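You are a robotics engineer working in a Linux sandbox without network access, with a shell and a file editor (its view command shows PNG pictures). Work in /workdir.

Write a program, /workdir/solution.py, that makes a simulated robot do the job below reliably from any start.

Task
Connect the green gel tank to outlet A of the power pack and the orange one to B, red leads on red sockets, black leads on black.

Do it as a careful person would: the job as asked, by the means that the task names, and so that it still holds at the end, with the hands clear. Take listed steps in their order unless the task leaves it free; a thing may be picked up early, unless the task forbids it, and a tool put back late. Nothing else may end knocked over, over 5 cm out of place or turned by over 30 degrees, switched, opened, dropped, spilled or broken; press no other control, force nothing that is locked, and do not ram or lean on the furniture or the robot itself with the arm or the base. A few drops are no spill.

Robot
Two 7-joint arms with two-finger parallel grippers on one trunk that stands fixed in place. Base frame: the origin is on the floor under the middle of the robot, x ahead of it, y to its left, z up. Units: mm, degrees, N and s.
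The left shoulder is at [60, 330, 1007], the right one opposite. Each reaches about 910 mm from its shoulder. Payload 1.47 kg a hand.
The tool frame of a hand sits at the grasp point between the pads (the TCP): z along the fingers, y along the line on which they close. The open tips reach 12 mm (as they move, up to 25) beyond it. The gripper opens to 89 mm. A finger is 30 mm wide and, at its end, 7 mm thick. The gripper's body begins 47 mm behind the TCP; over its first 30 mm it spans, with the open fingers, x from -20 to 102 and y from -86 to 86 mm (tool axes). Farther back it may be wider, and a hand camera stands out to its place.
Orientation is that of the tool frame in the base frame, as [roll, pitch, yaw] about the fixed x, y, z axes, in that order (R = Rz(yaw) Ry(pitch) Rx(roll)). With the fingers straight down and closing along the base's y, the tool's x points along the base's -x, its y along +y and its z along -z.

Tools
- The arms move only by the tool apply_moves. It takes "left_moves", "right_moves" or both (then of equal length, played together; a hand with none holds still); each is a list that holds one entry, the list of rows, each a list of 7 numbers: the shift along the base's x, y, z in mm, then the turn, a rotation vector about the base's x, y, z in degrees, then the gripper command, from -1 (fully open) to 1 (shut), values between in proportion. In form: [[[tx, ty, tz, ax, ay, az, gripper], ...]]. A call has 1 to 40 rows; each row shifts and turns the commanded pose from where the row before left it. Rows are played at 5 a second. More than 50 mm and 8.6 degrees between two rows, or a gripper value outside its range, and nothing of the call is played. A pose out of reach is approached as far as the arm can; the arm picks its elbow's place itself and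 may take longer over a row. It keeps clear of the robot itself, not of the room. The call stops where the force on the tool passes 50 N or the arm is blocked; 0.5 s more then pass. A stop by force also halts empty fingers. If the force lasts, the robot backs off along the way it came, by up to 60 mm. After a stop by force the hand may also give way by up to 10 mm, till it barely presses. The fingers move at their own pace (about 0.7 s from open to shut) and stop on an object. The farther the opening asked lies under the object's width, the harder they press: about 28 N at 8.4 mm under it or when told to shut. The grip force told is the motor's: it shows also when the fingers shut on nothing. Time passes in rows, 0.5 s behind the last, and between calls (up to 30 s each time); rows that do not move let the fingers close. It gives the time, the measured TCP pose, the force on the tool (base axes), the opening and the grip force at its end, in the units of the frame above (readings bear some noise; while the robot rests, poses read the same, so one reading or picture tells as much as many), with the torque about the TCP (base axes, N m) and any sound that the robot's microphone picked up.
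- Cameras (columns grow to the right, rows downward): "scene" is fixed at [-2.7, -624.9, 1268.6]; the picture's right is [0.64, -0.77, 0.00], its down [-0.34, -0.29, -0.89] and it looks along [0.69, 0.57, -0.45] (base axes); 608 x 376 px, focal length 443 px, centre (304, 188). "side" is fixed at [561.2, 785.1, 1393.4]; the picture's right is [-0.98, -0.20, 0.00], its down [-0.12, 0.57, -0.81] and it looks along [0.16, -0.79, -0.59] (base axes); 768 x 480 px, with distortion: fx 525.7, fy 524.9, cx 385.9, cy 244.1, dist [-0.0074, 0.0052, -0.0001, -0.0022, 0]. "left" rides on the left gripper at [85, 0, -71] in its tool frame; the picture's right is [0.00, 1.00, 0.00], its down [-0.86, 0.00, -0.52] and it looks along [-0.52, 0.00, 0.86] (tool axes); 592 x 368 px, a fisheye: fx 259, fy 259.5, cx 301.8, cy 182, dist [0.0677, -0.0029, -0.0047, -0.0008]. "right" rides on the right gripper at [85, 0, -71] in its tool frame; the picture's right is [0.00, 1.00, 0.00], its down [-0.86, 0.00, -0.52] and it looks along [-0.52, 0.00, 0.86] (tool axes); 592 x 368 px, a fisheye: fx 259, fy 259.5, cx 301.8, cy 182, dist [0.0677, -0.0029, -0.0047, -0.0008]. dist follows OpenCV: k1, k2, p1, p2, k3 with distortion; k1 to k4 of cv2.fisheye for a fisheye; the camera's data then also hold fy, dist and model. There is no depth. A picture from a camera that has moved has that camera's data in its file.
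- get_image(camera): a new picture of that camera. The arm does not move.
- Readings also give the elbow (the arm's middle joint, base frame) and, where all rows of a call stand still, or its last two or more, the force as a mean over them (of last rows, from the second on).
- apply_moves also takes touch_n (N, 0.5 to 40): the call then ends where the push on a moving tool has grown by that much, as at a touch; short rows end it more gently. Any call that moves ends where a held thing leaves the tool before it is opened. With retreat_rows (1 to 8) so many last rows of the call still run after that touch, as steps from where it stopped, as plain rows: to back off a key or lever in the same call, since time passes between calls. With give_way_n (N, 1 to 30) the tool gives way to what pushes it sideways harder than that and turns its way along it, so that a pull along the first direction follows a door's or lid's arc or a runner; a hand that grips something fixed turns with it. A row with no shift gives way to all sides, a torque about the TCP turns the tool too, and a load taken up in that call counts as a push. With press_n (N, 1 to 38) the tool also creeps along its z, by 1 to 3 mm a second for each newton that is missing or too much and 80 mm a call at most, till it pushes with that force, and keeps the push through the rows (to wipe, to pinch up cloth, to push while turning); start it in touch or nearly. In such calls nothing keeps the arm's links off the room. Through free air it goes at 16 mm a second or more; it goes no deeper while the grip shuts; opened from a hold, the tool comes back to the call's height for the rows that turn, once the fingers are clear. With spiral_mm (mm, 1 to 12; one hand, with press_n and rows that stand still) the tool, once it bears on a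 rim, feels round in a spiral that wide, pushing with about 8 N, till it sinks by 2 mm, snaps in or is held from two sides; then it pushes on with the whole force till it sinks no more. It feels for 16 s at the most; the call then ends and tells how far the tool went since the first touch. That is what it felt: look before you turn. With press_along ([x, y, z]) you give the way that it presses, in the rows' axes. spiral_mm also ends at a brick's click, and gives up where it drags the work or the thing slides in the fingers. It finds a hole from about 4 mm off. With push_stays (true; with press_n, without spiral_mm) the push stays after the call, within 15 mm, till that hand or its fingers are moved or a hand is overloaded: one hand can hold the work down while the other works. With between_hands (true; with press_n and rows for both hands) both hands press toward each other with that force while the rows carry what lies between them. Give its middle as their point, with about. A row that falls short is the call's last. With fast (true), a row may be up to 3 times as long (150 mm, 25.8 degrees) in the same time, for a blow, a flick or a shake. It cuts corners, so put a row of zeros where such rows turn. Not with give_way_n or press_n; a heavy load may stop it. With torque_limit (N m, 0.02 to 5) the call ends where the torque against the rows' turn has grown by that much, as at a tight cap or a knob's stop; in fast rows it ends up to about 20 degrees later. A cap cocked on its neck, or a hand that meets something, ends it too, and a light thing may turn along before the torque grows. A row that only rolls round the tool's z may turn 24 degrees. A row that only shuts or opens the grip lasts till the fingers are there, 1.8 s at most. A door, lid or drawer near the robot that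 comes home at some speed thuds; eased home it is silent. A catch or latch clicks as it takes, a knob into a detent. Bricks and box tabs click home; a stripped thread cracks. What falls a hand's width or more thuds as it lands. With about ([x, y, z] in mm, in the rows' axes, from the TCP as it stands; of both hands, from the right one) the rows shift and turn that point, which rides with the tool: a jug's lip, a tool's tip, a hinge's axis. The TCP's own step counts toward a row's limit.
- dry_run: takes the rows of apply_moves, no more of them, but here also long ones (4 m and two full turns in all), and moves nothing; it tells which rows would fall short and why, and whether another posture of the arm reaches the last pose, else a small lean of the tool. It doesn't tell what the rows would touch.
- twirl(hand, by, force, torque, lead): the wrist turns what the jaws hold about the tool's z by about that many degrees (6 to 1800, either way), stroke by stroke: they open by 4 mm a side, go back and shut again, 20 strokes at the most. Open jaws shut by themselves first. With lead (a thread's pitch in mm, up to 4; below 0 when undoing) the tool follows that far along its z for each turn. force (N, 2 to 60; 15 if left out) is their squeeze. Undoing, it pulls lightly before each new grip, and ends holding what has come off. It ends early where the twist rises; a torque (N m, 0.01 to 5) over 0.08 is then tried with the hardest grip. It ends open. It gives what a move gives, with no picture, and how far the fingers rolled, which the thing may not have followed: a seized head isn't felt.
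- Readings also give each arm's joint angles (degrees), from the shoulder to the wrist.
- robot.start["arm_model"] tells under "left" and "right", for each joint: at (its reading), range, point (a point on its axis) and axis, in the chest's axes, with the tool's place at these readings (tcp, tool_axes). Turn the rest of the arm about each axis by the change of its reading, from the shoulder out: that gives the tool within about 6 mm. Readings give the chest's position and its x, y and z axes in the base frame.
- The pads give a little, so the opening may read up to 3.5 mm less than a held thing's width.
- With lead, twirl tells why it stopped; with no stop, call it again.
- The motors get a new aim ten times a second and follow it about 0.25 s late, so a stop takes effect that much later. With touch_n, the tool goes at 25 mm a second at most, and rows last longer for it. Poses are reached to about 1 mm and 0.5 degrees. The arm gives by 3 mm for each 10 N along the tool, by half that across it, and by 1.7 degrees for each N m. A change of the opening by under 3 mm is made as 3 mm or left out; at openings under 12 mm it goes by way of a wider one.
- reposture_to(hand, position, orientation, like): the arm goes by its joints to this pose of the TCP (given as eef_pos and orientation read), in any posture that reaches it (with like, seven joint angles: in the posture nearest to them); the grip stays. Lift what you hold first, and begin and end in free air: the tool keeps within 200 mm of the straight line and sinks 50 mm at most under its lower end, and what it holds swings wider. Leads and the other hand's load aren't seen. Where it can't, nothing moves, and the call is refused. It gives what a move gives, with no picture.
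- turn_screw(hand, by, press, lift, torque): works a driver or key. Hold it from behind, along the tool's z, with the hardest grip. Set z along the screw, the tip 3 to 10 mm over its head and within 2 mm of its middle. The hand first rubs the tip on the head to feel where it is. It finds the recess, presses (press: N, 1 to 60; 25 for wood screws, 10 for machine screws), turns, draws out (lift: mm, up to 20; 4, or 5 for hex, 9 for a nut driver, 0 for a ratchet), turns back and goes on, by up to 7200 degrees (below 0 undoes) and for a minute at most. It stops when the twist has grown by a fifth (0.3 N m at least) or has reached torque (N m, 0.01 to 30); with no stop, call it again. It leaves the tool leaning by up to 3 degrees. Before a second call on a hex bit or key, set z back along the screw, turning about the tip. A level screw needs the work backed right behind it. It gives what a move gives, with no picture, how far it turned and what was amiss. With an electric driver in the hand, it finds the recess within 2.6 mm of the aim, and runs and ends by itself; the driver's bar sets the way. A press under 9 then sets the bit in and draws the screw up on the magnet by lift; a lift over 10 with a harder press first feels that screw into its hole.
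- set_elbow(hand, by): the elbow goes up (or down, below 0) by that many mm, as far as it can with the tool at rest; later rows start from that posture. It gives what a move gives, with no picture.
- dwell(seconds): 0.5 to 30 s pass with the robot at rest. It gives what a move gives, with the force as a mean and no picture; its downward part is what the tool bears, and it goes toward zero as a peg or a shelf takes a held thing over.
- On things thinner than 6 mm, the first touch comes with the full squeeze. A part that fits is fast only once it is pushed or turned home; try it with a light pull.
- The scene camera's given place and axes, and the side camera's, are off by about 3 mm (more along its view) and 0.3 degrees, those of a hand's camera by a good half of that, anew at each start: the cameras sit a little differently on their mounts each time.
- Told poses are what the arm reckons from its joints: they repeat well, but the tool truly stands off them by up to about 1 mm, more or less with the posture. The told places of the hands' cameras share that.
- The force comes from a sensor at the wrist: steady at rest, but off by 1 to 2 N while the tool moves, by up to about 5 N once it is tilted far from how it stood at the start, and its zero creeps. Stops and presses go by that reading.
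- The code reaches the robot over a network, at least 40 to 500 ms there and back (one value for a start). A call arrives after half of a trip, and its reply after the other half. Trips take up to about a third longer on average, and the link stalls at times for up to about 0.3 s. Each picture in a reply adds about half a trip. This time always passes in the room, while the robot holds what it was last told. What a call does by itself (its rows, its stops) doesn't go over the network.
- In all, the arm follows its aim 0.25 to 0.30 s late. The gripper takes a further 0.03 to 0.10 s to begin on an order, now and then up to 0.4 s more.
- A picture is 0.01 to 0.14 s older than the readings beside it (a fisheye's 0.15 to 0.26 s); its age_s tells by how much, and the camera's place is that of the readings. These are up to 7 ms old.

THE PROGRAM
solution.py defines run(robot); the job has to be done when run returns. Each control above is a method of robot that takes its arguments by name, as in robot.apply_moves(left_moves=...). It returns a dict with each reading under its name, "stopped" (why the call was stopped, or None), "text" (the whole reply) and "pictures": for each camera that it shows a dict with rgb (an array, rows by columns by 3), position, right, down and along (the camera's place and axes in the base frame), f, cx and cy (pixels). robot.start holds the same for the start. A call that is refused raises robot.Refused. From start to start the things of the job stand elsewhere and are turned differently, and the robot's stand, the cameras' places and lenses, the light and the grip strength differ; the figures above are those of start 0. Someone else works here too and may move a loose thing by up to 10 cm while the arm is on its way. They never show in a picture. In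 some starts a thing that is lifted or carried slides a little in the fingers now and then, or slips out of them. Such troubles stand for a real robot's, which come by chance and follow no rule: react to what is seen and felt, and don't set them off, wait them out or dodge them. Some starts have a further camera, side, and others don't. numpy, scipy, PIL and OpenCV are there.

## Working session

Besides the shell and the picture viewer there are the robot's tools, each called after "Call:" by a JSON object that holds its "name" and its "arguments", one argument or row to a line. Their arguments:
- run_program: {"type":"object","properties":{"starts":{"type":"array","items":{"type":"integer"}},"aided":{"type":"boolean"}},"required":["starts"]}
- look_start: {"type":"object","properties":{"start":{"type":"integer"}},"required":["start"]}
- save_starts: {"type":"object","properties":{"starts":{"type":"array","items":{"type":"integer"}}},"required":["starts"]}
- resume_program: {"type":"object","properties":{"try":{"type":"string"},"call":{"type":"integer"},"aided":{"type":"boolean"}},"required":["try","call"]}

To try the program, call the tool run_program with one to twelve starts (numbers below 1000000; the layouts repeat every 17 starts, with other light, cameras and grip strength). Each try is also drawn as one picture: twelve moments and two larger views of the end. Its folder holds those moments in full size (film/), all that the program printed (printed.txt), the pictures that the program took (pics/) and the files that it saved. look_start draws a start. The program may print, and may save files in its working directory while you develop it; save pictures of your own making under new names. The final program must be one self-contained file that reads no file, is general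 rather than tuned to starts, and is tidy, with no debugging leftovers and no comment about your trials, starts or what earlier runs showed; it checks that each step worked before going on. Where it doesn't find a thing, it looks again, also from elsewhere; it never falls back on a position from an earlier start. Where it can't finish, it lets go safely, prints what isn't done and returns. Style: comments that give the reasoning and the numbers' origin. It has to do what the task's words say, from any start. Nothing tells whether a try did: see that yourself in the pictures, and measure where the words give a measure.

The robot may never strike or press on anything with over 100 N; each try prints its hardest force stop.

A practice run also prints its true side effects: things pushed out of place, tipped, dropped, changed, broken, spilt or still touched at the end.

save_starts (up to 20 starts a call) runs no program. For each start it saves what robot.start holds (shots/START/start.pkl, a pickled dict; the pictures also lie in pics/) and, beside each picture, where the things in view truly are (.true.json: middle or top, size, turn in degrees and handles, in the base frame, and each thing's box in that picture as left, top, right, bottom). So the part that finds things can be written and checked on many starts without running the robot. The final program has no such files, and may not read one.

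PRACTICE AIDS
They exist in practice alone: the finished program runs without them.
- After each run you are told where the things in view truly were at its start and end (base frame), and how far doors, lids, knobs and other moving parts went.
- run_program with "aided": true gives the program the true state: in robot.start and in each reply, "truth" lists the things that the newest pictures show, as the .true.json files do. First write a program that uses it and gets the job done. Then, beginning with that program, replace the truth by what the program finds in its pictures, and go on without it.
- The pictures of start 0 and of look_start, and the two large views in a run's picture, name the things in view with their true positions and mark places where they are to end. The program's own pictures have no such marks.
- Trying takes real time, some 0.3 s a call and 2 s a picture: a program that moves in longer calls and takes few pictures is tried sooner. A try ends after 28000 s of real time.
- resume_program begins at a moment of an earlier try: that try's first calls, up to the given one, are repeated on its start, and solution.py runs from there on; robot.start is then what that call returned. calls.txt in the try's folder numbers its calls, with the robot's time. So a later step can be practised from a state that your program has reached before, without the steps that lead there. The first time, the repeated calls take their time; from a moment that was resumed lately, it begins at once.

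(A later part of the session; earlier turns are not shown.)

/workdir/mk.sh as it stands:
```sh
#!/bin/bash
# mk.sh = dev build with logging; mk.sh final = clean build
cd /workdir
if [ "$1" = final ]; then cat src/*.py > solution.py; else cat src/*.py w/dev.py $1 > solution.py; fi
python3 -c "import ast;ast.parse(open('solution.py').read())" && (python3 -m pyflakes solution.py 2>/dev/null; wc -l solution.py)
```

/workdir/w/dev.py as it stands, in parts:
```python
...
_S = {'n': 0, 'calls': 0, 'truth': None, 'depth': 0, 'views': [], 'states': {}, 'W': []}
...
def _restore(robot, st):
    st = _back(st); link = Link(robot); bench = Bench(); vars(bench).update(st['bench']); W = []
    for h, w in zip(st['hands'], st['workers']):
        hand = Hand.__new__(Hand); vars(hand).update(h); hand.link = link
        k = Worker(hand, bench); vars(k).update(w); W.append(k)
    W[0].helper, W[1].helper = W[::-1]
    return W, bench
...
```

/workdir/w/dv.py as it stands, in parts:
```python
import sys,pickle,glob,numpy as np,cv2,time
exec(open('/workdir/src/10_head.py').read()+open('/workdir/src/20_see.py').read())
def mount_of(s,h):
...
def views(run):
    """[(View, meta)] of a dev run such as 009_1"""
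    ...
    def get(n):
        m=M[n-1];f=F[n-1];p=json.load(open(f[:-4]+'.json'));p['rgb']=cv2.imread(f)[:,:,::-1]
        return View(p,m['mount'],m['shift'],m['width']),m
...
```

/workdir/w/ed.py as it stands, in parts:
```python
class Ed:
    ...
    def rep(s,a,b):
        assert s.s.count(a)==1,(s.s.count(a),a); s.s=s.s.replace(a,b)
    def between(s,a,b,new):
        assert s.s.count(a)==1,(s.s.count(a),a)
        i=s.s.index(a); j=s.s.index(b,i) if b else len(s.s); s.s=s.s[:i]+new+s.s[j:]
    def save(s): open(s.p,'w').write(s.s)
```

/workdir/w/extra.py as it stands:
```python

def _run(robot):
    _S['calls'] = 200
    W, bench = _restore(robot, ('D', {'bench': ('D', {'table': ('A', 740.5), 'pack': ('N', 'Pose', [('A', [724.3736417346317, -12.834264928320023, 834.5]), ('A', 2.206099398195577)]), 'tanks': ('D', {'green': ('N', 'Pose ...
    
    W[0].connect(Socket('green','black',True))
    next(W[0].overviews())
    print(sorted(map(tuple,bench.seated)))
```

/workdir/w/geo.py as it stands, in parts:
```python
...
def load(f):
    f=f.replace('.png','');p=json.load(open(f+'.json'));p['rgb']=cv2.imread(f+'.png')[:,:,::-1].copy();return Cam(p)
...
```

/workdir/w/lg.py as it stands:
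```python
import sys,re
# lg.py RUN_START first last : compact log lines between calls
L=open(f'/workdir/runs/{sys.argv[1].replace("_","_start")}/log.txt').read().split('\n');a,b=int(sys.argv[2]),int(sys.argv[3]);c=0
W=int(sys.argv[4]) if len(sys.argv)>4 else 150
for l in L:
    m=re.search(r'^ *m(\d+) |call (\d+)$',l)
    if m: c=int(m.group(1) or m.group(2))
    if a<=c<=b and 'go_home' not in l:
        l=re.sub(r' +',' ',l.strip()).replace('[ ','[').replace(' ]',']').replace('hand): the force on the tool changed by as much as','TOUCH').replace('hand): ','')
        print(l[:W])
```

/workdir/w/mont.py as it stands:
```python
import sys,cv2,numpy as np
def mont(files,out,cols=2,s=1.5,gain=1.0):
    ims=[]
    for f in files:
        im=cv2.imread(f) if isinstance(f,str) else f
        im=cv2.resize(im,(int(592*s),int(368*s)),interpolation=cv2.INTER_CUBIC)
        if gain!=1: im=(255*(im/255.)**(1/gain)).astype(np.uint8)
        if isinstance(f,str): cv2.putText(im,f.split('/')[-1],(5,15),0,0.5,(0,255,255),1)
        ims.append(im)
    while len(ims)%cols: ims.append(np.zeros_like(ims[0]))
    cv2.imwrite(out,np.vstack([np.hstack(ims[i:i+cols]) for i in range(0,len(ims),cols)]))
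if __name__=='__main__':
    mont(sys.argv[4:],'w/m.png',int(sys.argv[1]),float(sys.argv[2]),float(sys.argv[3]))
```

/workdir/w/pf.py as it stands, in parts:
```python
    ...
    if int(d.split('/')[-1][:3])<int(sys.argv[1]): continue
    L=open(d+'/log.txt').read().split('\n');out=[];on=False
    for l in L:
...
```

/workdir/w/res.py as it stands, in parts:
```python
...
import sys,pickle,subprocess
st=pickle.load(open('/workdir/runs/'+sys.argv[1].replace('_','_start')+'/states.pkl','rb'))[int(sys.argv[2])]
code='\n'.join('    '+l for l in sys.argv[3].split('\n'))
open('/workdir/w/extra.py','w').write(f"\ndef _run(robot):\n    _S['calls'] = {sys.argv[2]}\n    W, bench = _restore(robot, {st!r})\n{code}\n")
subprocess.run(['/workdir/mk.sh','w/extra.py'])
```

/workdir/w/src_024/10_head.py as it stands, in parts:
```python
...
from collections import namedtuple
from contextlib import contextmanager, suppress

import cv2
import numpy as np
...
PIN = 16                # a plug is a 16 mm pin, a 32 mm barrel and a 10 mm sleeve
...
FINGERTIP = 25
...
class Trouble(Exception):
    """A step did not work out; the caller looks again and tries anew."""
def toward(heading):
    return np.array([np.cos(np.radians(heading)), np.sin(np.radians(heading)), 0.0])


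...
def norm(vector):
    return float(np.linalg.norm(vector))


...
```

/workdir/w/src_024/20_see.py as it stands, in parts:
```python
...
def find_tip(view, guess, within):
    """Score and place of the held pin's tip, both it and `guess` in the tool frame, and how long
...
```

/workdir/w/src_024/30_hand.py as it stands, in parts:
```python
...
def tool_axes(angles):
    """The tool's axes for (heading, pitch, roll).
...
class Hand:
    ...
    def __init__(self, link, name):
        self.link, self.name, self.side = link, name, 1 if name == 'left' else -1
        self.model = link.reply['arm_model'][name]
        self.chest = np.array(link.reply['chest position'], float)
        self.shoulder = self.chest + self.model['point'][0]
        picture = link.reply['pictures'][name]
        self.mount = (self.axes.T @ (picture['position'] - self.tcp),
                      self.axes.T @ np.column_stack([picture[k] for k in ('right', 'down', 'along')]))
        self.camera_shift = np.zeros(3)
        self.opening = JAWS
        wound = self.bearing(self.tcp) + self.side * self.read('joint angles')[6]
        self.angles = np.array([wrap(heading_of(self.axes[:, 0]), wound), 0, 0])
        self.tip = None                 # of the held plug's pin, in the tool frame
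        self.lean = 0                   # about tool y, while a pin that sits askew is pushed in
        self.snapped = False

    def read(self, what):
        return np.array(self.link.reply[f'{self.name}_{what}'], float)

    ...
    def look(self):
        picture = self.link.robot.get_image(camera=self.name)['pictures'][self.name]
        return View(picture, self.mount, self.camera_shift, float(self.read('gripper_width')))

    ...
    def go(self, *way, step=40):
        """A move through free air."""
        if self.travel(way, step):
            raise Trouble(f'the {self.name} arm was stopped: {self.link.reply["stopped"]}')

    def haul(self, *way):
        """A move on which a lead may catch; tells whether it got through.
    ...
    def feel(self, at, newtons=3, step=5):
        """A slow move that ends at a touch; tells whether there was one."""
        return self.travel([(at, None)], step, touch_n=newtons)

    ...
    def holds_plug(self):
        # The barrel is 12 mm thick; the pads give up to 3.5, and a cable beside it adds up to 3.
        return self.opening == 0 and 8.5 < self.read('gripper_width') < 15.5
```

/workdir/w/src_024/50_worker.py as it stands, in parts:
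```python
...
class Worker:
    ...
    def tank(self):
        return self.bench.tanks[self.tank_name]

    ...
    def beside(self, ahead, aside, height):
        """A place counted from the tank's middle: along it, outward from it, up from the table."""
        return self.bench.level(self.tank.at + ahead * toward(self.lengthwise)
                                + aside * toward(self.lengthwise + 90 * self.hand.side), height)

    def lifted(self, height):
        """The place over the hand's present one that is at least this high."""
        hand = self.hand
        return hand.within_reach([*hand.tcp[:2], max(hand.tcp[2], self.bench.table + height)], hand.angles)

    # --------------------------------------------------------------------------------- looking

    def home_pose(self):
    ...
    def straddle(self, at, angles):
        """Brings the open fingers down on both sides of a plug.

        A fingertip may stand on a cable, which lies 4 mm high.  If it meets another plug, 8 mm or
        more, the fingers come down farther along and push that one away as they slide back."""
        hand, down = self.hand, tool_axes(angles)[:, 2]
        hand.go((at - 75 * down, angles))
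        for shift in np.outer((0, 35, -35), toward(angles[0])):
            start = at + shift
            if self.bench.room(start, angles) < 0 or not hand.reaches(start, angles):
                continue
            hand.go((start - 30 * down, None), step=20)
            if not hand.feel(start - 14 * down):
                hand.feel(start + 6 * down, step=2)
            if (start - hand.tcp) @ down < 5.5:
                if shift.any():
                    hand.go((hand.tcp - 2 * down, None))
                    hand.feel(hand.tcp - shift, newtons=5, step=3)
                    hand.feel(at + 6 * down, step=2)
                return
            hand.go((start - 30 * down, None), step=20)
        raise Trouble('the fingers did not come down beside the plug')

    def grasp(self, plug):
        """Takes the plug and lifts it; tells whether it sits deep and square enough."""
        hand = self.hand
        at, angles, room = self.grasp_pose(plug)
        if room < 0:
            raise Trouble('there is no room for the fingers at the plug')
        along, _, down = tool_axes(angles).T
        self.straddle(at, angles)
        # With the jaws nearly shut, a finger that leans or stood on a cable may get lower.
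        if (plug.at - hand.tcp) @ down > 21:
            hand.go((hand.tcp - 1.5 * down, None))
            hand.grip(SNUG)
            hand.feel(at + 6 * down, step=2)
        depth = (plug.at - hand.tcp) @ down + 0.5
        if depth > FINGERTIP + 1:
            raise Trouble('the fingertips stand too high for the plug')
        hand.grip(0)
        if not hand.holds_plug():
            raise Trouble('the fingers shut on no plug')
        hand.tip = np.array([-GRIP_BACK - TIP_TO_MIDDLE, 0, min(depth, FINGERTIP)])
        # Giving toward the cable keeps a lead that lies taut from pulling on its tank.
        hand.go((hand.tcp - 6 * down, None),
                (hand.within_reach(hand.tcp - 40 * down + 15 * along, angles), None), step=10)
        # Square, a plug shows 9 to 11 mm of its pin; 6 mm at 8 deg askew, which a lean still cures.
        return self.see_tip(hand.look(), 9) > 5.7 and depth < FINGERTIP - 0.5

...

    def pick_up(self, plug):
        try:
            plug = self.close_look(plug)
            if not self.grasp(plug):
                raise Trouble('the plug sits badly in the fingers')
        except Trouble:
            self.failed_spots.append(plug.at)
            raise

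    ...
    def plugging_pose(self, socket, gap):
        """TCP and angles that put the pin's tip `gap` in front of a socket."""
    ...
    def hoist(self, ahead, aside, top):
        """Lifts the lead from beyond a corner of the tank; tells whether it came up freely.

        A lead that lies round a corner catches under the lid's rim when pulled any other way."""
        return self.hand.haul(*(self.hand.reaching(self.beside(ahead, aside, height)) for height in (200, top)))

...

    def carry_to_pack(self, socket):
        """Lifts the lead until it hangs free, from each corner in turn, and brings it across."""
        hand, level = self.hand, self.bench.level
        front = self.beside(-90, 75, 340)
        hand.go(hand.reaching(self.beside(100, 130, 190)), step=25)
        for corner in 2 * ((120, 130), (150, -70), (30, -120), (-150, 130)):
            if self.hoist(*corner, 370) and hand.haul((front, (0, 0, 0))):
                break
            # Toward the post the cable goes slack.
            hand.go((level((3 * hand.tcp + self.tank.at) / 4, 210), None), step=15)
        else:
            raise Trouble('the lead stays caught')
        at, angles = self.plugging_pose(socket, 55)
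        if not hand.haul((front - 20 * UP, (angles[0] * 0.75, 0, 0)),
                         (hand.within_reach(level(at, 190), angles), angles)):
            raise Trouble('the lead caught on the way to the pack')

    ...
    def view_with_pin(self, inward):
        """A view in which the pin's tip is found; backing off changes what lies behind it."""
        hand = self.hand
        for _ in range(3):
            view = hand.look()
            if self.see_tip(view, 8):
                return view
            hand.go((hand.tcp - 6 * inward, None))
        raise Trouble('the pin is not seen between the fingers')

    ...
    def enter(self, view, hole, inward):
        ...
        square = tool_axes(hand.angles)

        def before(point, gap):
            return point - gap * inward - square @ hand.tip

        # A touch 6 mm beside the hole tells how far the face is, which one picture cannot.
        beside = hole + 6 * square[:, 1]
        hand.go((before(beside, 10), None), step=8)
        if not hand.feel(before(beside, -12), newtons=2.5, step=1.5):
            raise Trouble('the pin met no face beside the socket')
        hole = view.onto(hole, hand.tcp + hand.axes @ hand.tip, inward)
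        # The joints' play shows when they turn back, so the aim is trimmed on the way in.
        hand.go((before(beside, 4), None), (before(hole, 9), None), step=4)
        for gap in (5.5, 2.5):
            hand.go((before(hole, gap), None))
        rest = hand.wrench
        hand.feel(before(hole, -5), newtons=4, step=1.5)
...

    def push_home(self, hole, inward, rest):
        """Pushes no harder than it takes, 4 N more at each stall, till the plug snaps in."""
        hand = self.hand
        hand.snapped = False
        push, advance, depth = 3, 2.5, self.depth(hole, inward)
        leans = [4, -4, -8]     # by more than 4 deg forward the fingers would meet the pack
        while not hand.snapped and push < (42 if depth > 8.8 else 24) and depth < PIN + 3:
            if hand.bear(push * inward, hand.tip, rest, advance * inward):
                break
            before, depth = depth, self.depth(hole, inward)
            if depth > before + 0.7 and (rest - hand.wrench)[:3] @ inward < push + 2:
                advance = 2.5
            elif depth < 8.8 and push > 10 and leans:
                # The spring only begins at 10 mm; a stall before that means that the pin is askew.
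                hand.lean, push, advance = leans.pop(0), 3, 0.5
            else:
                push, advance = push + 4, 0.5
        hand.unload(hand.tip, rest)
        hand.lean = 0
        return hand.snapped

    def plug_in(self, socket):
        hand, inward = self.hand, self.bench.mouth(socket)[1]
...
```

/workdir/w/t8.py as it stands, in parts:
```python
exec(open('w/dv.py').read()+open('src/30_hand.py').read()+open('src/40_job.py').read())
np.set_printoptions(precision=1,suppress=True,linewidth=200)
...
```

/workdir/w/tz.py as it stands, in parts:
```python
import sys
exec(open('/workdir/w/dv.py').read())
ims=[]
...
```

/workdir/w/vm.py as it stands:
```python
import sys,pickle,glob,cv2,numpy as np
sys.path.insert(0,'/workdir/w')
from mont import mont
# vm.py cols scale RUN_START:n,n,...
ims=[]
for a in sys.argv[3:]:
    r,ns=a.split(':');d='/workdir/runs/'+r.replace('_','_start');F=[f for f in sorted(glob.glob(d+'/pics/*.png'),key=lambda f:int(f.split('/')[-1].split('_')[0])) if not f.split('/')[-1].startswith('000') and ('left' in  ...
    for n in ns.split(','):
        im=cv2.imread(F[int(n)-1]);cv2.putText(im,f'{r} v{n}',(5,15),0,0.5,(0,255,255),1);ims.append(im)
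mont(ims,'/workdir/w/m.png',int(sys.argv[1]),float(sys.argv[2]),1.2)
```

```bash
cd /workdir && python3 w/lg.py 024_102010 117 147 120 | cut -d'J' -f1 | grep -v "^= find_tank\|^= find_pack"; python3 w/vm.py 2 1.3 024_102010:23,24,25,26
```

```text
m117 l t258 10 [564.9 14.5 806.3] F [0.4 0. -0.2] w 10.7 
> recover left red call 117
> lay_out left red call 117
m118 l t262 11 [565.1 14.6 909.1] F [0.4 -0.1 -0.2] w 10.7 
m119 l t275 30 [588.7 305.6 926.4] F [0.5 -0.2 0.1] w 11.3 
m120 l t278 7 [532.3 286.3 948.5] F [0.5 -0.5 0.1] w 11.3 
= haul left ([564.9 14.5 908.1] None) ([588.1 305.2 928.1] (0 0.00 0.00)) ([532. 286.8 948.1] (0 20 0)) -> True
v23 left (r [570 154 835] -138 0) (r [530 286 928] -125 73) (b [629 376 746] -86 90) (b [626 421 746] -86 90)
held truth centre in tool [-10.5 1.2 18.5] tilt 73
= find_plugs v23 [653.6 287.3 744.1] (260 330) -> (([632.6 378.2 744.1] 2.31 black 1.04 0.00 0) ([628.7 423.8 744.1] 1.7
= bare_spot left v23 red -> [598.1 320.2 741.1]
m122 l t292 23 [728. 320.9 838.] F [0.2 -0.3 0.1] w 10.7 
= haul left ([728.1 320.2 838.1] (0 0 0)) -> True
m123 l t294 5 [727.5 320.6 787.8] F [0.5 -0.2 0.] w 10.7 
m124 l t300 13 [597.7 320.5 782.8] F [0.5 -0.3 0.] w 10.7 
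> let_go left call 124
m125 l t301 2 [598. 320.7 782.6] F [0.5 -0.2 -0.2] w 10.7 
m126 l t303 5 [598.1 320.5 765.3] F [0.7 0.1 0.3] w 10.7 
m127 l t304 1 [598.2 320.5 765.4] F [0.5 0.2 0.4] w 22.0 
m128 l t305 5 [597.3 321. 814.8] F [0.5 -0.3 -0.2] w 22.0 
m129 l t308 10 [532. 286.4 1028.4] F [0.8 -0.5 -0.2] w 22.0 
> spot_plug left red call 129
v24 left (r [570 154 835] -137 0) (r [622 362 746] 80 90) (b [629 376 746] -86 90) (b [626 421 746] -86 90)
= find_plugs v24 [653.3 287.3 744.1] (260 330) -> (([629.3 424.3 744.1] 2.51 black 1.01 0.00 0) ([633.3 379.1 744.1] 2.8
< spot_plug ([626.2 364.5 744.1] -11.68 red 0.70 0.39 0)
> pick_up left ([626.2 364.5 744.1] -11.68 red 0.70 0.39 0) call 130
> close_look left ([626.2 364.5 744.1] -11.68 red 0.70 0.39 0) call 130
m131 l t314 7 [601.6 369.8 859.1] F [0.4 -0.2 0.2] w 22.0 
v25 left (r [570 154 835] -137 0) (r [622 362 746] 80 90) (b [629 376 746] -86 90) (b [626 421 746] -86 90)
= find_plugs v25 [626.2 364.5 744.1] (130 130) -> (([626.2 422.8 744.1] 2.41 black 0.84 0.02 0) ([622.1 363.5 744.1] -10
m133 l t316 5 [621.6 495.8 838.8] F [0.2 -0.1 0.1] w 22.0 
v26 left (r [570 154 835] -137 0) (r [622 362 746] 80 90) (b [629 376 746] -86 90) (b [626 421 746] -86 90)
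= fit_plug (v25 v26) ([622.1 363.5 744.1] -10.90 red 0.61 0.37 0) -> ([623.9 363.2 747.1] -10.91 red 0.61 0.37 -1.90)
< close_look ([623. 363.3 744.1] -10.91 red 0.61 0.37 0)
> grasp left ([623. 363.3 744.1] -10.91 red 0.61 0.37 0) call 134
> straddle left [629.3 362.1 763.1] (-10.91 0 0) call 134
m135 l t321 5 [629.9 361.9 838.4] F [0.6 -0.3 -0.2] w 22.0 
m136 l t323 4 [629.5 362.4 792.9] F [0.5 0.1 -0.1] w 22.0 
m137 l t325 4 [629.2 361.7 777.2] F [0.4 -0.2 0.2] w 22.0 
m138 l t326 2 [629.2 362.7 793.] F [0.2 -0.2 -0.1] w 22.0 
m139 l t327 3 [664. 355.3 792.7] F [0.2 -0.2 -0.1] w 22.0 
m140 l t328 4 [663.6 355.3 777.2] F [0.3 -0.1 -0.2] w 22.0 
m141 l t330 11 [664.1 355.7 769.] F [0. -0.3 1.2] w 22.0 
m142 l t332 3 [663.1 355.2 792.2] F [0.3 -0.2 -0.2] w 22.0 
m143 l t333 5 [595. 368.8 793.3] F [0.4 -0.1 0.] w 22.0 
m144 l t335 4 [595.3 368.7 777.] F [0.4 -0.4 0.1] w 22.0 
m145 l t336 10 [595.5 368.4 773.1] F [0.2 -0.5 0.3] w 22.0 
m146 l t337 3 [594.5 369.1 793.3] F [0.1 -0.3 -0.1] w 22.0 
!! straddle Trouble('the fingers did not come down beside the plug') at 146
> recover left red call 146
> lay_out left red call 146
> let_go left call 146
m147 l t339 5 [594.2 368.6 842.9] F [0.5 -0.1 -0.2] w 22.0 
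```

View /workdir/w/m.png

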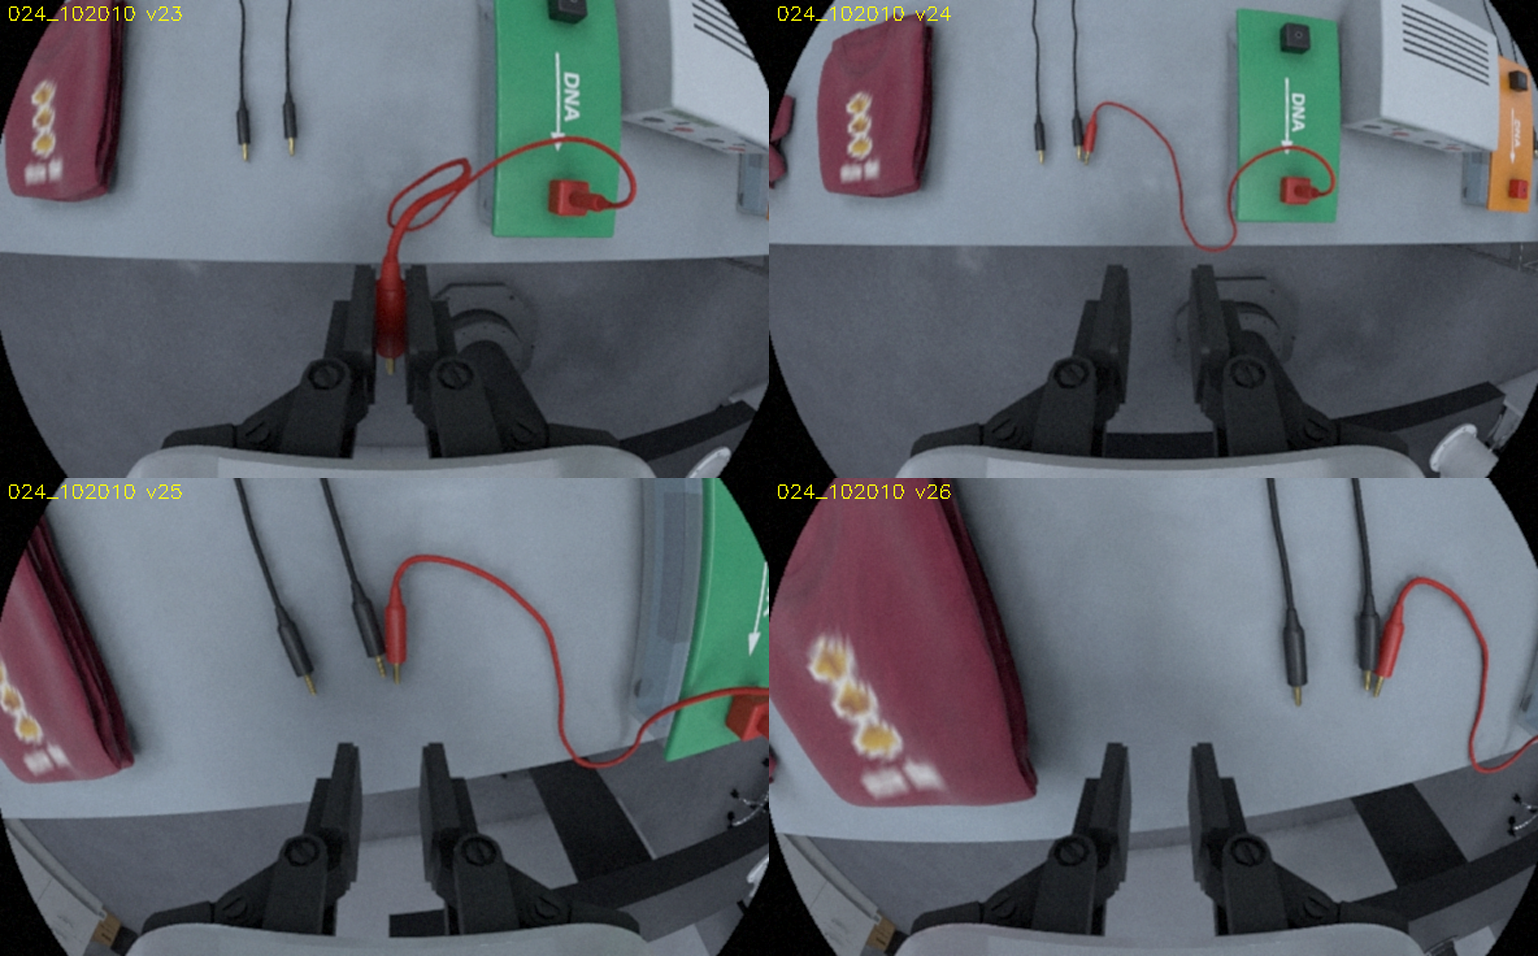

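```bash
cd /workdir && cp -r src w/src_024b && cat > w/e1.py <<'E'
import sys; sys.path.insert(0,'/workdir/w')
from ed import Ed
h=Ed('10_head.py')
h.rep("from contextlib import contextmanager, suppress\n","from contextlib import contextmanager, suppress\nfrom itertools import product\n")
h.save()
h=Ed('30_hand.py')
h.rep("""        self.lean = 0                   # about tool y, while a pin that sits askew is pushed in
""","""        self.askew = 0                  # about how far the pin points up, toward the wrist
        self.lean = 0                   # about tool y, while a pin that sits askew is pushed in
""")
h.save()
e=Ed('50_worker.py')
e.rep("for shift in np.outer((0, 35, -35), toward(angles[0])):","for shift in np.outer((0, 35, -35, 55, -55), toward(angles[0])):")
e.between("        # Square, a plug shows 9 to 11 mm","    def pick_up",'''        # A lean of the hand cures a pin that points down by up to 10 deg.
        return self.see_tip(hand.look(), 9) and hand.askew > -10.7 and depth < FINGERTIP - 0.5

    def see_tip(self, view, within):
        """Notes where the held pin's tip is and how it points; tells whether it was seen."""
        hand = self.hand
        if not hand.holds_plug():
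            raise Trouble('the plug has slipped out')
        score, tip, length = find_tip(view, hand.tip, within)
        # A pin gives 0.11 to 0.25, anything else under 0.06; against the green lid it is as faint.
        if score < (0.04 if norm(tip - hand.tip) < 2 else 0.085):
            return False
        # The barrel hides all but 10.5 mm of a square pin, and 0.45 less for each degree upward.
        hand.tip, hand.askew = tip, (length - 10.5) / 0.45
        return True

''')
e.between("    def carry_to_pack(self, socket):","        at, angles = self.plugging_pose(socket, 55)",'''    def carry_to_pack(self, socket):
        """Lifts the lead until it hangs free, from each corner in turn, and brings it across.

        A lead that is linked with the other one never hangs free, so a second round stays low."""
        hand, level = self.hand, self.bench.level
        for top, corner in product((370, 260), ((120, 130), (150, -70), (30, -120), (-150, 130))):
            front = self.beside(-90, 75, top - 30)
            if self.hoist(*corner, top) and hand.haul((front, (0, 0, 0))):
                break
            # Toward the post the cable goes slack.
            hand.go((level((3 * hand.tcp + self.tank.at) / 4, 210), None), step=15)
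        else:
            raise Trouble('the lead stays caught')
''')
e.rep('''        """A view in which the pin's tip is found; backing off changes what lies behind it."""
        hand = self.hand
        for _ in range(3):
            view = hand.look()
            if self.see_tip(view, 8):''','''        """A view in which the pin's tip is found; backing off changes what lies behind it.

        The cable's pull may have tipped the plug in the jaws: 10 deg show as a shift of 13 mm."""
        hand = self.hand
        for _ in range(3):
            view = hand.look()
            if self.see_tip(view, 16):''')
e.rep('''        hand = self.hand
        square = tool_axes(hand.angles)

        def before(point, gap):''','''        hand = self.hand
        hand.snapped = False
        square = tool_axes(hand.angles)

        def before(point, gap):''')
e.rep("before(beside, -12)","before(beside, -25)")
e.between("    def push_home(self","        while not hand.snapped",'''    def push_home(self, hole, inward, rest):
        """Pushes no harder than it takes, 4 N more at each stall; tells whether the plug is fast."""
        hand = self.hand
        push, advance, depth = 3, 2.5, self.depth(hole, inward)
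        # A socket takes a pin that is up to 3.5 deg askew.
        leans = sorted((4, 8, -4, -8), key=lambda lean: abs(lean - hand.askew))
''')
e.rep('''        hand.lean = 0
        return hand.snapped
''','''        hand.lean = 0
        # Should the snap go unheard, a light pull tells: it takes 5 N or more to pull a plug out.
        return hand.snapped or depth > PIN - 2 and hand.feel(hand.tcp - 8 * inward, step=1)
''')
e.save()
E
python3 w/e1.py && ./mk.sh
cat > w/tw.py <<'E'
# does the wider tip window change any earlier result?
import sys,re
exec(open('/workdir/w/dv.py').read())
n=0
for d in sorted(glob.glob('/workdir/runs/02[24]_start*')):
    run=d.split('/')[-1].replace('_start','_');get,M=views(run)
    for m in re.finditer(r'= find_tip v(\d+) \[(.*?)\] 8 -> \((\S+) \[(.*?)\] (\S+)\)',open(d+'/log.txt').read()):
        g=np.array(m.group(2).split(),float);old=np.array(m.group(4).split(),float)
        v,_=get(int(m.group(1)));s,t,l=find_tip(v,g,16);n+=1
        if norm(t-old)>1 or s<0.085: print(run,'v'+m.group(1),g,'old',m.group(3),old,'new %.2f'%s,t.round(1),l)
print(n)
E
time python3 w/tw.py
```

```text
1564 solution.py
022_85015 v58 [-35.5  -0.3  19.5] old 0.02 [-38.1  -0.4  19.5] new 0.15 [-44.1  -0.   19.5] 14.5
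024_102002 v15 [-37.1   0.2  19.1] old 0.01 [-33.3  -2.1  19.2] new 0.01 [-21.4   1.8  19.1] 15.0
024_102002 v16 [-37.1   0.2  19.1] old 0.02 [-34.9   0.3  19.1] new 0.02 [-22.4   1.8  19.1] 15.0
024_102002 v17 [-37.1   0.2  19.1] old 0.02 [-32.6   0.3  19.1] new 0.02 [-32.6   0.3  19.1] 13.25
024_102010 v56 [-38.6  -0.1  21.6] old -0.00 [-55.    4.8  21.6] new 0.15 [-48.1   0.4  21.6] 14.75
024_102010 v57 [-38.6  -0.1  21.6] old -0.00 [-24.5  -7.9  21.6] new 0.14 [-47.7   0.2  21.6] 15.0
024_102010 v58 [-38.6  -0.1  21.6] old 0.02 [-41.4   0.3  21.6] new 0.15 [-47.8  -0.   21.6] 15.0
024_102012 v20 [-38.9   0.2  20.2] old -0.00 [-49.5  -6.9  20.2] new 0.16 [-48.4   0.2  20.2] 14.5
024_102012 v21 [-38.9   0.2  20.2] old -0.00 [-22.4   3.9  20.2] new 0.17 [-47.8   0.2  20.2] 14.0
024_102012 v22 [-38.9   0.2  20.2] old -0.00 [-52.5  -6.4  20.2] new 0.13 [-47.3   0.   20.2] 13.75
024_102012 v62 [-30.4  -0.   19.6] old -0.00 [-47.2   7.4  19.6] new 0.19 [-38.9   0.3  19.6] 14.5
024_119001 v21 [-31.9  -0.7  19.1] old 0.07 [-35.7  -0.2  19.1] new 0.17 [-42.1  -1.2  19.1] 14.75
024_119001 v22 [-31.9  -0.7  19.1] old 0.01 [-35.4  -0.2  19.1] new 0.18 [-40.7  -0.7  19.1] 13.5
024_119001 v23 [-31.9  -0.7  19.1] old 0.00 [-24.3   2.2  19.1] new 0.18 [-41.1  -0.7  19.1] 14.25
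024_119002 v40 [-31.4   0.1  17.1] old -0.00 [-14.7  -1.5  17.1] new 0.22 [-41.1   0.4  17.1] 15.0
024_119002 v41 [-31.4   0.1  17.1] old 0.03 [-33.7   0.6  17.1] new 0.19 [-41.8   0.4  17.1] 15.0
024_119002 v42 [-31.4   0.1  17.1] old 0.00 [-33.7   0.6  17.1] new 0.22 [-41.1   0.6  17.1] 15.0
263
real	0m14.007s
user	0m13.655s
sys	0m0.368s
```

```bash
cd /workdir && sed -n 1,3p runs/024_start102012/calls.txt | cut -c1-150; sed -n 103,106p runs/024_start102012/calls.txt | cut -c1-150; grep -n "> approach" runs/024_start{102002,119001,102010}/log.txt | head -24 | cut -c1-110
```

```text
1 2.2 s apply_moves
2 4.0 s apply_moves
3 9.8 s apply_moves
103 223.6 s apply_moves
104 225.0 s apply_moves
105 225.2 s get_image
106 226.6 s apply_moves
runs/024_start102002/log.txt:157:  > approach left (green red False) call 41
runs/024_start102002/log.txt:278:  > approach left (green red False) call 110
runs/024_start102002/log.txt:391:  > approach left (green red False) call 166
runs/024_start102002/log.txt:507:  > approach left (green red False) call 225
runs/024_start102002/log.txt:676:  > approach left (green black False) call 307
runs/024_start102002/log.txt:753:  > approach left (green black True) call 349
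runs/024_start102002/log.txt:1078:  > approach right (orange black False) call 491
runs/024_start102002/log.txt:1155:  > approach right (orange black True) call 533
runs/024_start102002/log.txt:1251:  > approach right (orange red False) call 587
runs/024_start102002/log.txt:1330:  > approach right (orange red True) call 631
runs/024_start119001/log.txt:160:  > approach left (green red False) call 44
runs/024_start119001/log.txt:274:  > approach left (green red True) call 115
runs/024_start119001/log.txt:428:  > approach left (green red True) call 188
runs/024_start119001/log.txt:536:  > approach left (green black False) call 251
runs/024_start119001/log.txt:623:  > approach left (green black True) call 300
runs/024_start119001/log.txt:740:  > approach right (orange black False) call 365
runs/024_start119001/log.txt:820:  > approach right (orange black True) call 410
runs/024_start119001/log.txt:922:  > approach right (orange red False) call 467
runs/024_start119001/log.txt:1001:  > approach right (orange red True) call 511
runs/024_start102010/log.txt:166:  > approach left (green red False) call 50
runs/024_start102010/log.txt:255:  > approach left (green red True) call 101
runs/024_start102010/log.txt:577:  > approach left (green black False) call 256
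runs/024_start102010/log.txt:668:  > approach left (green black True) call 312
runs/024_start102010/log.txt:823:  > approach left (green black True) call 419
```

```bash
cd /workdir && cat > w/res2.py <<'E'
# res2.py RUN_START CALL 'code' [RUN_START CALL 'code' ...] -> one dev build for several resumes, chosen by the robot's time
import sys,pickle,subprocess
A=sys.argv[1:];out="\ndef _run(robot):\n    t = robot.start['t']\n"
for r,c,code in zip(A[::3],A[1::3],A[2::3]):
    d='/workdir/runs/'+r.replace('_','_start');st=pickle.load(open(d+'/states.pkl','rb'))[int(c)]
    t=[float(l.split()[1]) for l in open(d+'/calls.txt') if l.split()[0]==c][0]
    code='\n'.join('        '+l for l in code.split('\n'))
    out+=f"    if abs(t - {t}) < 0.7:\n        _S['calls'] = {c}\n        W, bench = _restore(robot, {st!r})\n{code}\n        return\n"
open('/workdir/w/extra.py','w').write(out+"    print('no state for', t)\n")
subprocess.run(['/workdir/mk.sh','w/extra.py'])
E
python3 w/res2.py 024_102002 41 's=Socket("green","red",False); W[0].plug_in(s); W[0].withdraw(s); print(bench.seated)' \
 024_102012 103 's=Socket("green","black",True); W[0].plug_in(s); W[0].withdraw(s); print(bench.seated)' \
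 024_119001 115 's=Socket("green","red",True); W[0].plug_in(s); W[0].withdraw(s); print(bench.seated)' \
 024_119002 220 's=Socket("green","black",True); W[0].carry_to_pack(s); W[0].plug_in(s); W[0].withdraw(s); print(bench.seated)' \
 024_102010 101 's=Socket("green","red",True); W[0].plug_in(s); W[0].withdraw(s); print(bench.seated)'; grep "abs(t -" w/extra.py
```

```text
1593 solution.py
    if abs(t - 99.6) < 0.7:
    if abs(t - 223.6) < 0.7:
    if abs(t - 251.1) < 0.7:
    if abs(t - 452.4) < 0.7:
    if abs(t - 229.1) < 0.7:
```

Call:
{"name": "resume_program", "arguments": {
  "try": "024_start102002",
  "call": 41,
  "aided": true
}}

```text
start 102002: the program ran to its end; ended at 138 s after 23 calls; force stops 0; side effects: none; picture: runs/025_start102002/film.png
truly, at the start (base frame, mm): red lead middle [787.0, 304.0, 743.0]; red banana plug middle [637.0, 260.0, 746.0], turned -83.0 degrees; red banana plug middle [636.0, 300.0, 746.0], turned -87.0 degrees; black lead middle [728.0, 312.0, 744.0]; black banana plug middle [575.0, 343.0, 746.0], turned -112.0 degrees; black banana plug middle [593.0, 387.0, 746.0], turned -110.0 degrees; black lead middle [777.0, -348.0, 742.0]; black banana plug middle [640.0, -276.0, 746.0], turned -109.0 degrees; black banana plug middle [625.0, -318.0, 746.0], turned -109.0 degrees; red lead middle [710.0, -502.0, 727.0]; red banana plug middle [588.0, -416.0, 746.0], turned -121.0 degrees; red banana plug middle [565.0, -455.0, 746.0], turned -121.0 degrees; electrophoresis tank middle [671.0, 157.0, 780.0], turned -179.0 degrees; electrophoresis tank middle [666.0, -187.0, 780.0], turned -179.0 degrees; gel power pack middle [727.0, -13.0, 787.0], turned -88.0 degrees
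truly, at the end (base frame, mm): red lead middle [720.0, 199.0, 801.0]; red banana plug middle [596.0, 155.0, 834.0], turned -164.0 degrees; red banana plug middle [619.0, 320.0, 746.0], turned -95.0 degrees; black lead middle [709.0, 285.0, 751.0]; black banana plug middle [575.0, 355.0, 747.0], turned 60.0 degrees; black banana plug middle [601.0, 393.0, 746.0], turned 47.0 degrees; black lead middle [777.0, -348.0, 742.0]; black banana plug middle [640.0, -276.0, 746.0], turned -109.0 degrees; black banana plug middle [625.0, -318.0, 746.0], turned -109.0 degrees; red lead middle [710.0, -502.0, 727.0]; red banana plug middle [588.0, -416.0, 746.0], turned -121.0 degrees; red banana plug middle [565.0, -455.0, 746.0], turned -121.0 degrees; electrophoresis tank middle [666.0, -187.0, 780.0], turned -179.0 degrees; electrophoresis tank middle [671.0, 157.0, 780.0], turned -179.0 degrees; gel power pack middle [727.0, -13.0, 787.0], turned -88.0 degrees
{Socket(tank='green', colour='red', on_pack=False)}
```

Call:
{"name": "resume_program", "arguments": {
  "try": "024_start102012",
  "call": 103,
  "aided": true
}}

```text
start 102012: the program ran to its end; ended at 299 s after 39 calls; force stops 0; side effects: none; picture: runs/026_start102012/film.png
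truly, at the start (base frame, mm): red lead middle [814.0, 358.0, 742.0]; red banana plug middle [687.0, 270.0, 746.0], turned -64.0 degrees; red banana plug middle [667.0, 310.0, 746.0], turned -64.0 degrees; black lead middle [705.0, 264.0, 742.0]; black banana plug middle [551.0, 249.0, 746.0], turned -93.0 degrees; black banana plug middle [554.0, 294.0, 746.0], turned -93.0 degrees; black lead middle [759.0, -318.0, 742.0]; black banana plug middle [605.0, -308.0, 746.0], turned -86.0 degrees; black banana plug middle [608.0, -353.0, 746.0], turned -86.0 degrees; red lead middle [799.0, -446.0, 742.0]; red banana plug middle [646.0, -417.0, 746.0], turned -92.0 degrees; red banana plug middle [645.0, -462.0, 746.0], turned -92.0 degrees; electrophoresis tank middle [687.0, -201.0, 780.0], turned 174.0 degrees; gel power pack middle [724.0, -19.0, 787.0], turned -84.0 degrees
truly, at the end (base frame, mm): red lead middle [755.0, 226.0, 780.0]; red banana plug middle [600.0, 260.0, 746.0], turned 78.0 degrees; red banana plug middle [661.0, 323.0, 746.0], turned -119.0 degrees; black lead middle [684.0, 154.0, 810.0]; black banana plug middle [740.0, 165.0, 834.0], turned -124.0 degrees; black banana plug middle [629.0, 40.0, 780.0], turned 96.0 degrees; black lead middle [759.0, -318.0, 742.0]; black banana plug middle [605.0, -308.0, 746.0], turned -86.0 degrees; black banana plug middle [608.0, -353.0, 746.0], turned -86.0 degrees; red lead middle [799.0, -446.0, 742.0]; red banana plug middle [646.0, -417.0, 746.0], turned -92.0 degrees; red banana plug middle [645.0, -462.0, 746.0], turned -92.0 degrees; electrophoresis tank middle [665.0, 165.0, 780.0], turned 180.0 degrees; electrophoresis tank middle [687.0, -201.0, 780.0], turned 174.0 degrees; gel power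 pack middle [724.0, -19.0, 787.0], turned -84.0 degrees
{Socket(tank='green', colour='black', on_pack=True), Socket(tank='green', colour='black', on_pack=False)}
```

Call:
{"name": "resume_program", "arguments": {
  "try": "024_start119002",
  "call": 220,
  "aided": true
}}

```text
start 119002: the program ran to its end; ended at 663 s after 93 calls; force stops 0; side effects: none; picture: runs/027_start119002/film.png
truly, at the start (base frame, mm): red lead middle [787.0, 304.0, 743.0]; red banana plug middle [637.0, 260.0, 746.0], turned -83.0 degrees; red banana plug middle [636.0, 300.0, 746.0], turned -87.0 degrees; black lead middle [728.0, 312.0, 744.0]; black banana plug middle [575.0, 343.0, 746.0], turned -112.0 degrees; black banana plug middle [593.0, 387.0, 746.0], turned -110.0 degrees; black lead middle [777.0, -348.0, 742.0]; black banana plug middle [640.0, -276.0, 746.0], turned -109.0 degrees; black banana plug middle [625.0, -318.0, 746.0], turned -109.0 degrees; red lead middle [710.0, -502.0, 727.0]; red banana plug middle [588.0, -416.0, 746.0], turned -121.0 degrees; red banana plug middle [565.0, -455.0, 746.0], turned -121.0 degrees; electrophoresis tank middle [666.0, -187.0, 780.0], turned -179.0 degrees; electrophoresis tank middle [671.0, 157.0, 780.0], turned -179.0 degrees; gel power pack middle [727.0, -13.0, 787.0], turned -88.0 degrees
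truly, at the end (base frame, mm): red lead middle [572.0, 147.0, 795.0]; red banana plug middle [598.0, 163.0, 834.0], turned -156.0 degrees; red banana plug middle [646.0, 20.0, 780.0], turned 88.0 degrees; black lead middle [616.0, 150.0, 827.0]; black banana plug middle [747.0, 159.0, 835.0], turned -26.0 degrees; black banana plug middle [636.0, 62.0, 777.0], turned 116.0 degrees; black lead middle [777.0, -348.0, 742.0]; black banana plug middle [640.0, -276.0, 746.0], turned -109.0 degrees; black banana plug middle [625.0, -318.0, 746.0], turned -109.0 degrees; red lead middle [710.0, -502.0, 727.0]; red banana plug middle [588.0, -416.0, 746.0], turned -121.0 degrees; red banana plug middle [565.0, -455.0, 746.0], turned -121.0 degrees; electrophoresis tank middle [673.0, 161.0, 780.0], turned 179.0 degrees; electrophoresis tank middle [666.0, -187.0, 780.0], turned -179.0 degrees; gel power pack middle [734.0, -10.0, 787.0], turned -93.0 degrees
{Socket(tank='green', colour='black', on_pack=False), Socket(tank='green', colour='red', on_pack=False), Socket(tank='green', colour='red', on_pack=True), Socket(tank='green', colour='black', on_pack=True)}
```

```bash
cd /workdir; python3 w/lg.py 027_119002 258 320 200 | sed -E 's/ J \[[^]]*\]//' | grep -v "^= find_tank" | cut -c1-190; ls runs/027_start119002 runs/027_start119002/film
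```

```text
m258 l t529 5 [756.4 184.1 941.5] F [0.1 -0.4 -0.2] w 11.2
= haul left ([819.5 95. 941.1] (0 30 0)) ([819.5 95. 1001.1] (0 30 0)) -> False
< hoist False
m259 l t530 3 [734.2 178.6 951.5] F [0.2 -0.4 -0.1] w 11.2
> hoist left 30 -120 260 call 259
m260 l t537 15 [701. 42.1 941.2] F [0.1 0.4 0.1] w 11.2
m261 l t539 6 [701.2 43. 975.5] F [-1.1 1. -0.6] w 11.2 TOUCH
m262 l t541 5 [701.3 42.6 974.8] F [-1.2 1.1 -1.] w 11.2
m263 l t542 2 [693.2 46.7 967.6] F [0. 0.1 -0.2] w 11.2
m264 l t543 5 [693.3 46.8 967.5] F [0.1 0.2 0.] w 11.2
= haul left ([700.8 42.2 941.1] (0 5 0)) ([700.8 42.2 1001.1] (0 10 0)) -> False
< hoist False
m265 l t545 4 [686.5 75.7 950.8] F [0.1 0. 0.] w 11.2
> hoist left -150 130 260 call 265
m266 l t556 28 [516.2 288.9 942.8] F [0.5 -0.1 0.2] w 11.2
m267 l t559 6 [515.1 287.8 1001.5] F [0.4 0. 0.] w 11.2
= haul left ([514.8 287.8 941.1] (0 0 0)) ([514.8 287.8 1001.1] (0 0 0)) -> True
< hoist True
m268 l t563 9 [576.1 234.2 970.4] F [0.5 0. 0.5] w 11.2
= haul left ([576.1 234.3 971.1] (0 0 0)) -> True
m269 l t567 17 [576.3 234.9 951.6] F [0.8 0.1 0.2] w 11.2
m270 l t575 19 [559.3 51.9 930.6] F [0.6 0.4 0.] w 11.2
= haul left ([576.1 234.3 951.1] (-133.15 0 0)) ([559.5 52.3 931.1] (-177.53 0 0)) -> True
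> approach left (green black True) call 270
m271 r t576 4 [548.3 -328.4 1031.1] F [1. -0.5 0.1] w 22.1
v1 right (b [565 52 912] 97 92) (b [640 -276 746] -109 90) (b [625 -318 746] -109 90) (r [588 -416 746] -121 90) (r [565 -455 746] -121 90)
= find_pack v1 [723.7 -8.5 835.1] (190 200) -> (0.45 ([725.4 -17.8 835.1] 2.30))
m273 l t578 2 [571.7 43.6 930.7] F [0.4 0.7 0.] w 11.2
m274 l t584 14 [571.2 43.5 800.2] F [0.5 0.8 0.8] w 10.9
m275 l t585 5 [591.6 45.1 800.4] F [0.3 0.5 0.5] w 10.9
v2 left (r [598 163 834] -156 1) (r [637 9 780] 93 90) (b [747 159 835] -26 1) (b [597 45 784] 115 100) (b [640 -276 746] -109 90) (b [625 -318 746] -109 90)
held truth centre in tool [-5.4 -0.2 16.3] tilt 100
= find_tip v2 [-31.4 0.1 17.1] 16 -> (0.21 [-42.2 0.6 17.1] 15.00)
= find_hole v2 [647.8 47.2 783.1] [1. 0. 0.] -> (0.33 [647.6 52.1 779.5] black)
m277 l t587 4 [580.2 48.2 796.9] F [0.5 0.5 0.7] w 10.9
v3 left (r [598 163 834] -156 1) (r [637 9 780] 93 90) (b [747 159 835] -26 1) (b [586 48 781] 115 100) (b [640 -276 746] -109 90) (b [625 -318 746] -109 90)
held truth centre in tool [-6.2 -0.2 15.8] tilt 100
= find_tip v3 [-42.2 0.6 17.1] 16 -> (0.21 [-41.6 0.3 17.1] 15.00)
= find_hole v3 [647.6 52.1 779.5] [1. 0. 0.] -> (0.29 [647.6 52.2 779.] black)
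< approach (v3 [647.6 52.2 779.])
> enter left v3 [647.6 52.2 779.] [1. 0. 0.] call 278
m279 l t588 4 [595.5 55.8 795.6] F [0.5 0.2 0.3] w 10.9
m280 l t592 24 [615.1 57.3 795.5] F [-0.2 0. 0.3] w 10.9 TOUCH
m281 l t594 8 [607. 50.2 790.6] F [0.2 0.7 0.3] w 10.9
m282 l t595 2 [608.8 50.3 790.6] F [0.4 0.5 0.7] w 10.9
m283 l t596 2 [613.5 51.2 790.9] F [0.1 0.3 0.5] w 10.9
m284 l t598 5 [618.1 51. 791.2] F [0. 0.3 0.3] w 10.9 TOUCH
m285 l t599 3 [618.1 51. 791.2] F [-7.7 1.8 2.4] w 10.9
m286 l t600 3 [618.5 51.1 791.3] F [-8.5 0.8 1.3] w 10.9
m287 l t612 10 [624.4 56.5 791.6] F [-0.6 0. 0.7] w 10.9 spiral_mm stopped in row 10 (left it sank and bears again, or is held from two sides; the commanded pose is now the
m288 l t613 3 [624.3 56.4 791.5] F [-6. 1.3 1.4] w 10.9
< enter ([656.9 52.7 773.5] [0.1 0.3 0.5 -0. 0. 0.])
> hold_pack right call 288
m289 r t617 14 [741.9 -21.1 892.7] F [1.3 -0.6 -0.5] w 0.0
m290 r t620 14 [742.5 -22. 862.9] F [1.1 -0.6 0.2] w 0.0 TOUCH
m291 r t621 3 [742.2 -22.1 862.8] F [5.9 -0.5 10.3] w 0.0
m292 r t622 4 [742.1 -22. 862.8] F [8.1 -1.5 25.3] w 0.0
m293 r t625 10 [742.1 -22. 862.8] F [9.1 -0.9 24.1] w 0.0 push_stays
> push_home left [656.9 52.7 773.5] [1. 0. 0.] [0.1 0.3 0.5 -0. 0. 0.] call 293
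m294 l t626 3 [624.2 56.3 791.4] F [-8.5 2. 2.8] w 10.9 O [9.4 -1. 23.8] [742.1 -22. 862.8]
m295 l t628 3 [624.2 56.3 791.3] F [-8.9 0.5 0.8] w 10.9 O [9.7 -0.7 23.6] [742.1 -22. 862.8]
m296 l t629 3 [624.2 56.4 791.2] F [-12.2 0.3 1.4] w 10.9 O [9.7 -0.7 23.7] [742.1 -22. 862.8]
m297 l t630 3 [624.3 56.4 791.3] F [-14.8 -0.2 1.2] w 10.9 O [9.6 -0.8 23.7] [742.1 -22. 862.8]
m298 l t631 3 [624.7 56.3 791.4] F [-21.2 0.7 1.1] w 10.9 O [9.8 -0.8 23.5] [742.1 -22. 862.8]
m299 l t632 3 [624.7 56.3 791.5] F [-22.2 -1. 0.2] w 10.9 O [9.8 -0.8 23.6] [742.1 -22. 862.8]
m300 l t633 3 [624.8 56.4 791.6] F [-30. 1.4 2.4] w 10.9 O [10.4 -0.5 23.3] [742. -22. 862.8]
m301 l t634 3 [630.3 59.7 791.5] F [-20.9 -1.1 -4.1] w 11.2 O [6.1 -1.7 24.7] [740.3 -21.9 862.8]
m302 l t636 3 [634.9 61.4 791.4] F [-27.6 1.3 -0.1] w 11.2 O [4.9 -1.8 25.] [740. -21.5 862.8]
m303 l t637 5 [635. 61.3 791.5] F [3.2 -2.9 -1.5] w 11.2 O [3.7 -2.1 25.9] [740. -21.5 862.9]
m304 l t638 3 [634.9 61.3 791.5] F [-2.2 0.6 2.6] w 11.2 O [4.2 -2.1 25.5] [740. -21.5 862.9]
m305 l t640 9 [634.4 61.3 791.5] F [-2.2 1.3 2.7] w 11.2 O [4. -2.2 25.7] [740. -21.5 862.9] TOUCH
< push_home True
m306 l t641 1 [634.9 61.1 791.] F [0.2 0.3 0.5] w 21.6 O [3.9 -2.2 25.5] [740. -21.5 862.9]
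> release_pack right call 306
m307 r t643 7 [740. -21.8 863.5] F [1. -0.6 -0.5] w 0.0
m308 r t644 3 [739.9 -20.6 863.8] F [1.2 -0.7 -0.5] w 0.0
m309 r t648 18 [550.6 -338.1 1030.5] F [0.8 -0.8 0.2] w 22.1
= unwind right [550.4 -337.8 1031.1] (0 20 0) -> None
> withdraw left (green black True) call 310
m311 l t651 5 [632. 61.2 835.8] F [0.3 0.2 0.3] w 21.6
m312 l t656 11 [631.7 60.9 941.7] F [0.3 0.1 0.4] w 21.6
= haul left ([632. 61.2 941.1] None) -> True
m313 l t663 30 [549.2 301.1 1029.8] F [0.2 -0.4 0.3] w 21.6
real 585.85

runs/027_start119002:
calls.txt
film
film.png
log.txt
pics
printed.txt
solution.py
states.pkl
views.pkl

runs/027_start119002/film:
00_0s.png
01_32s.png
02_65s.png
03_97s.png
04_122s.png
05_155s.png
06_203s.png
07_257s.png
08_333s.png
09_444s.png
10_556s.png
11_663s.png
```

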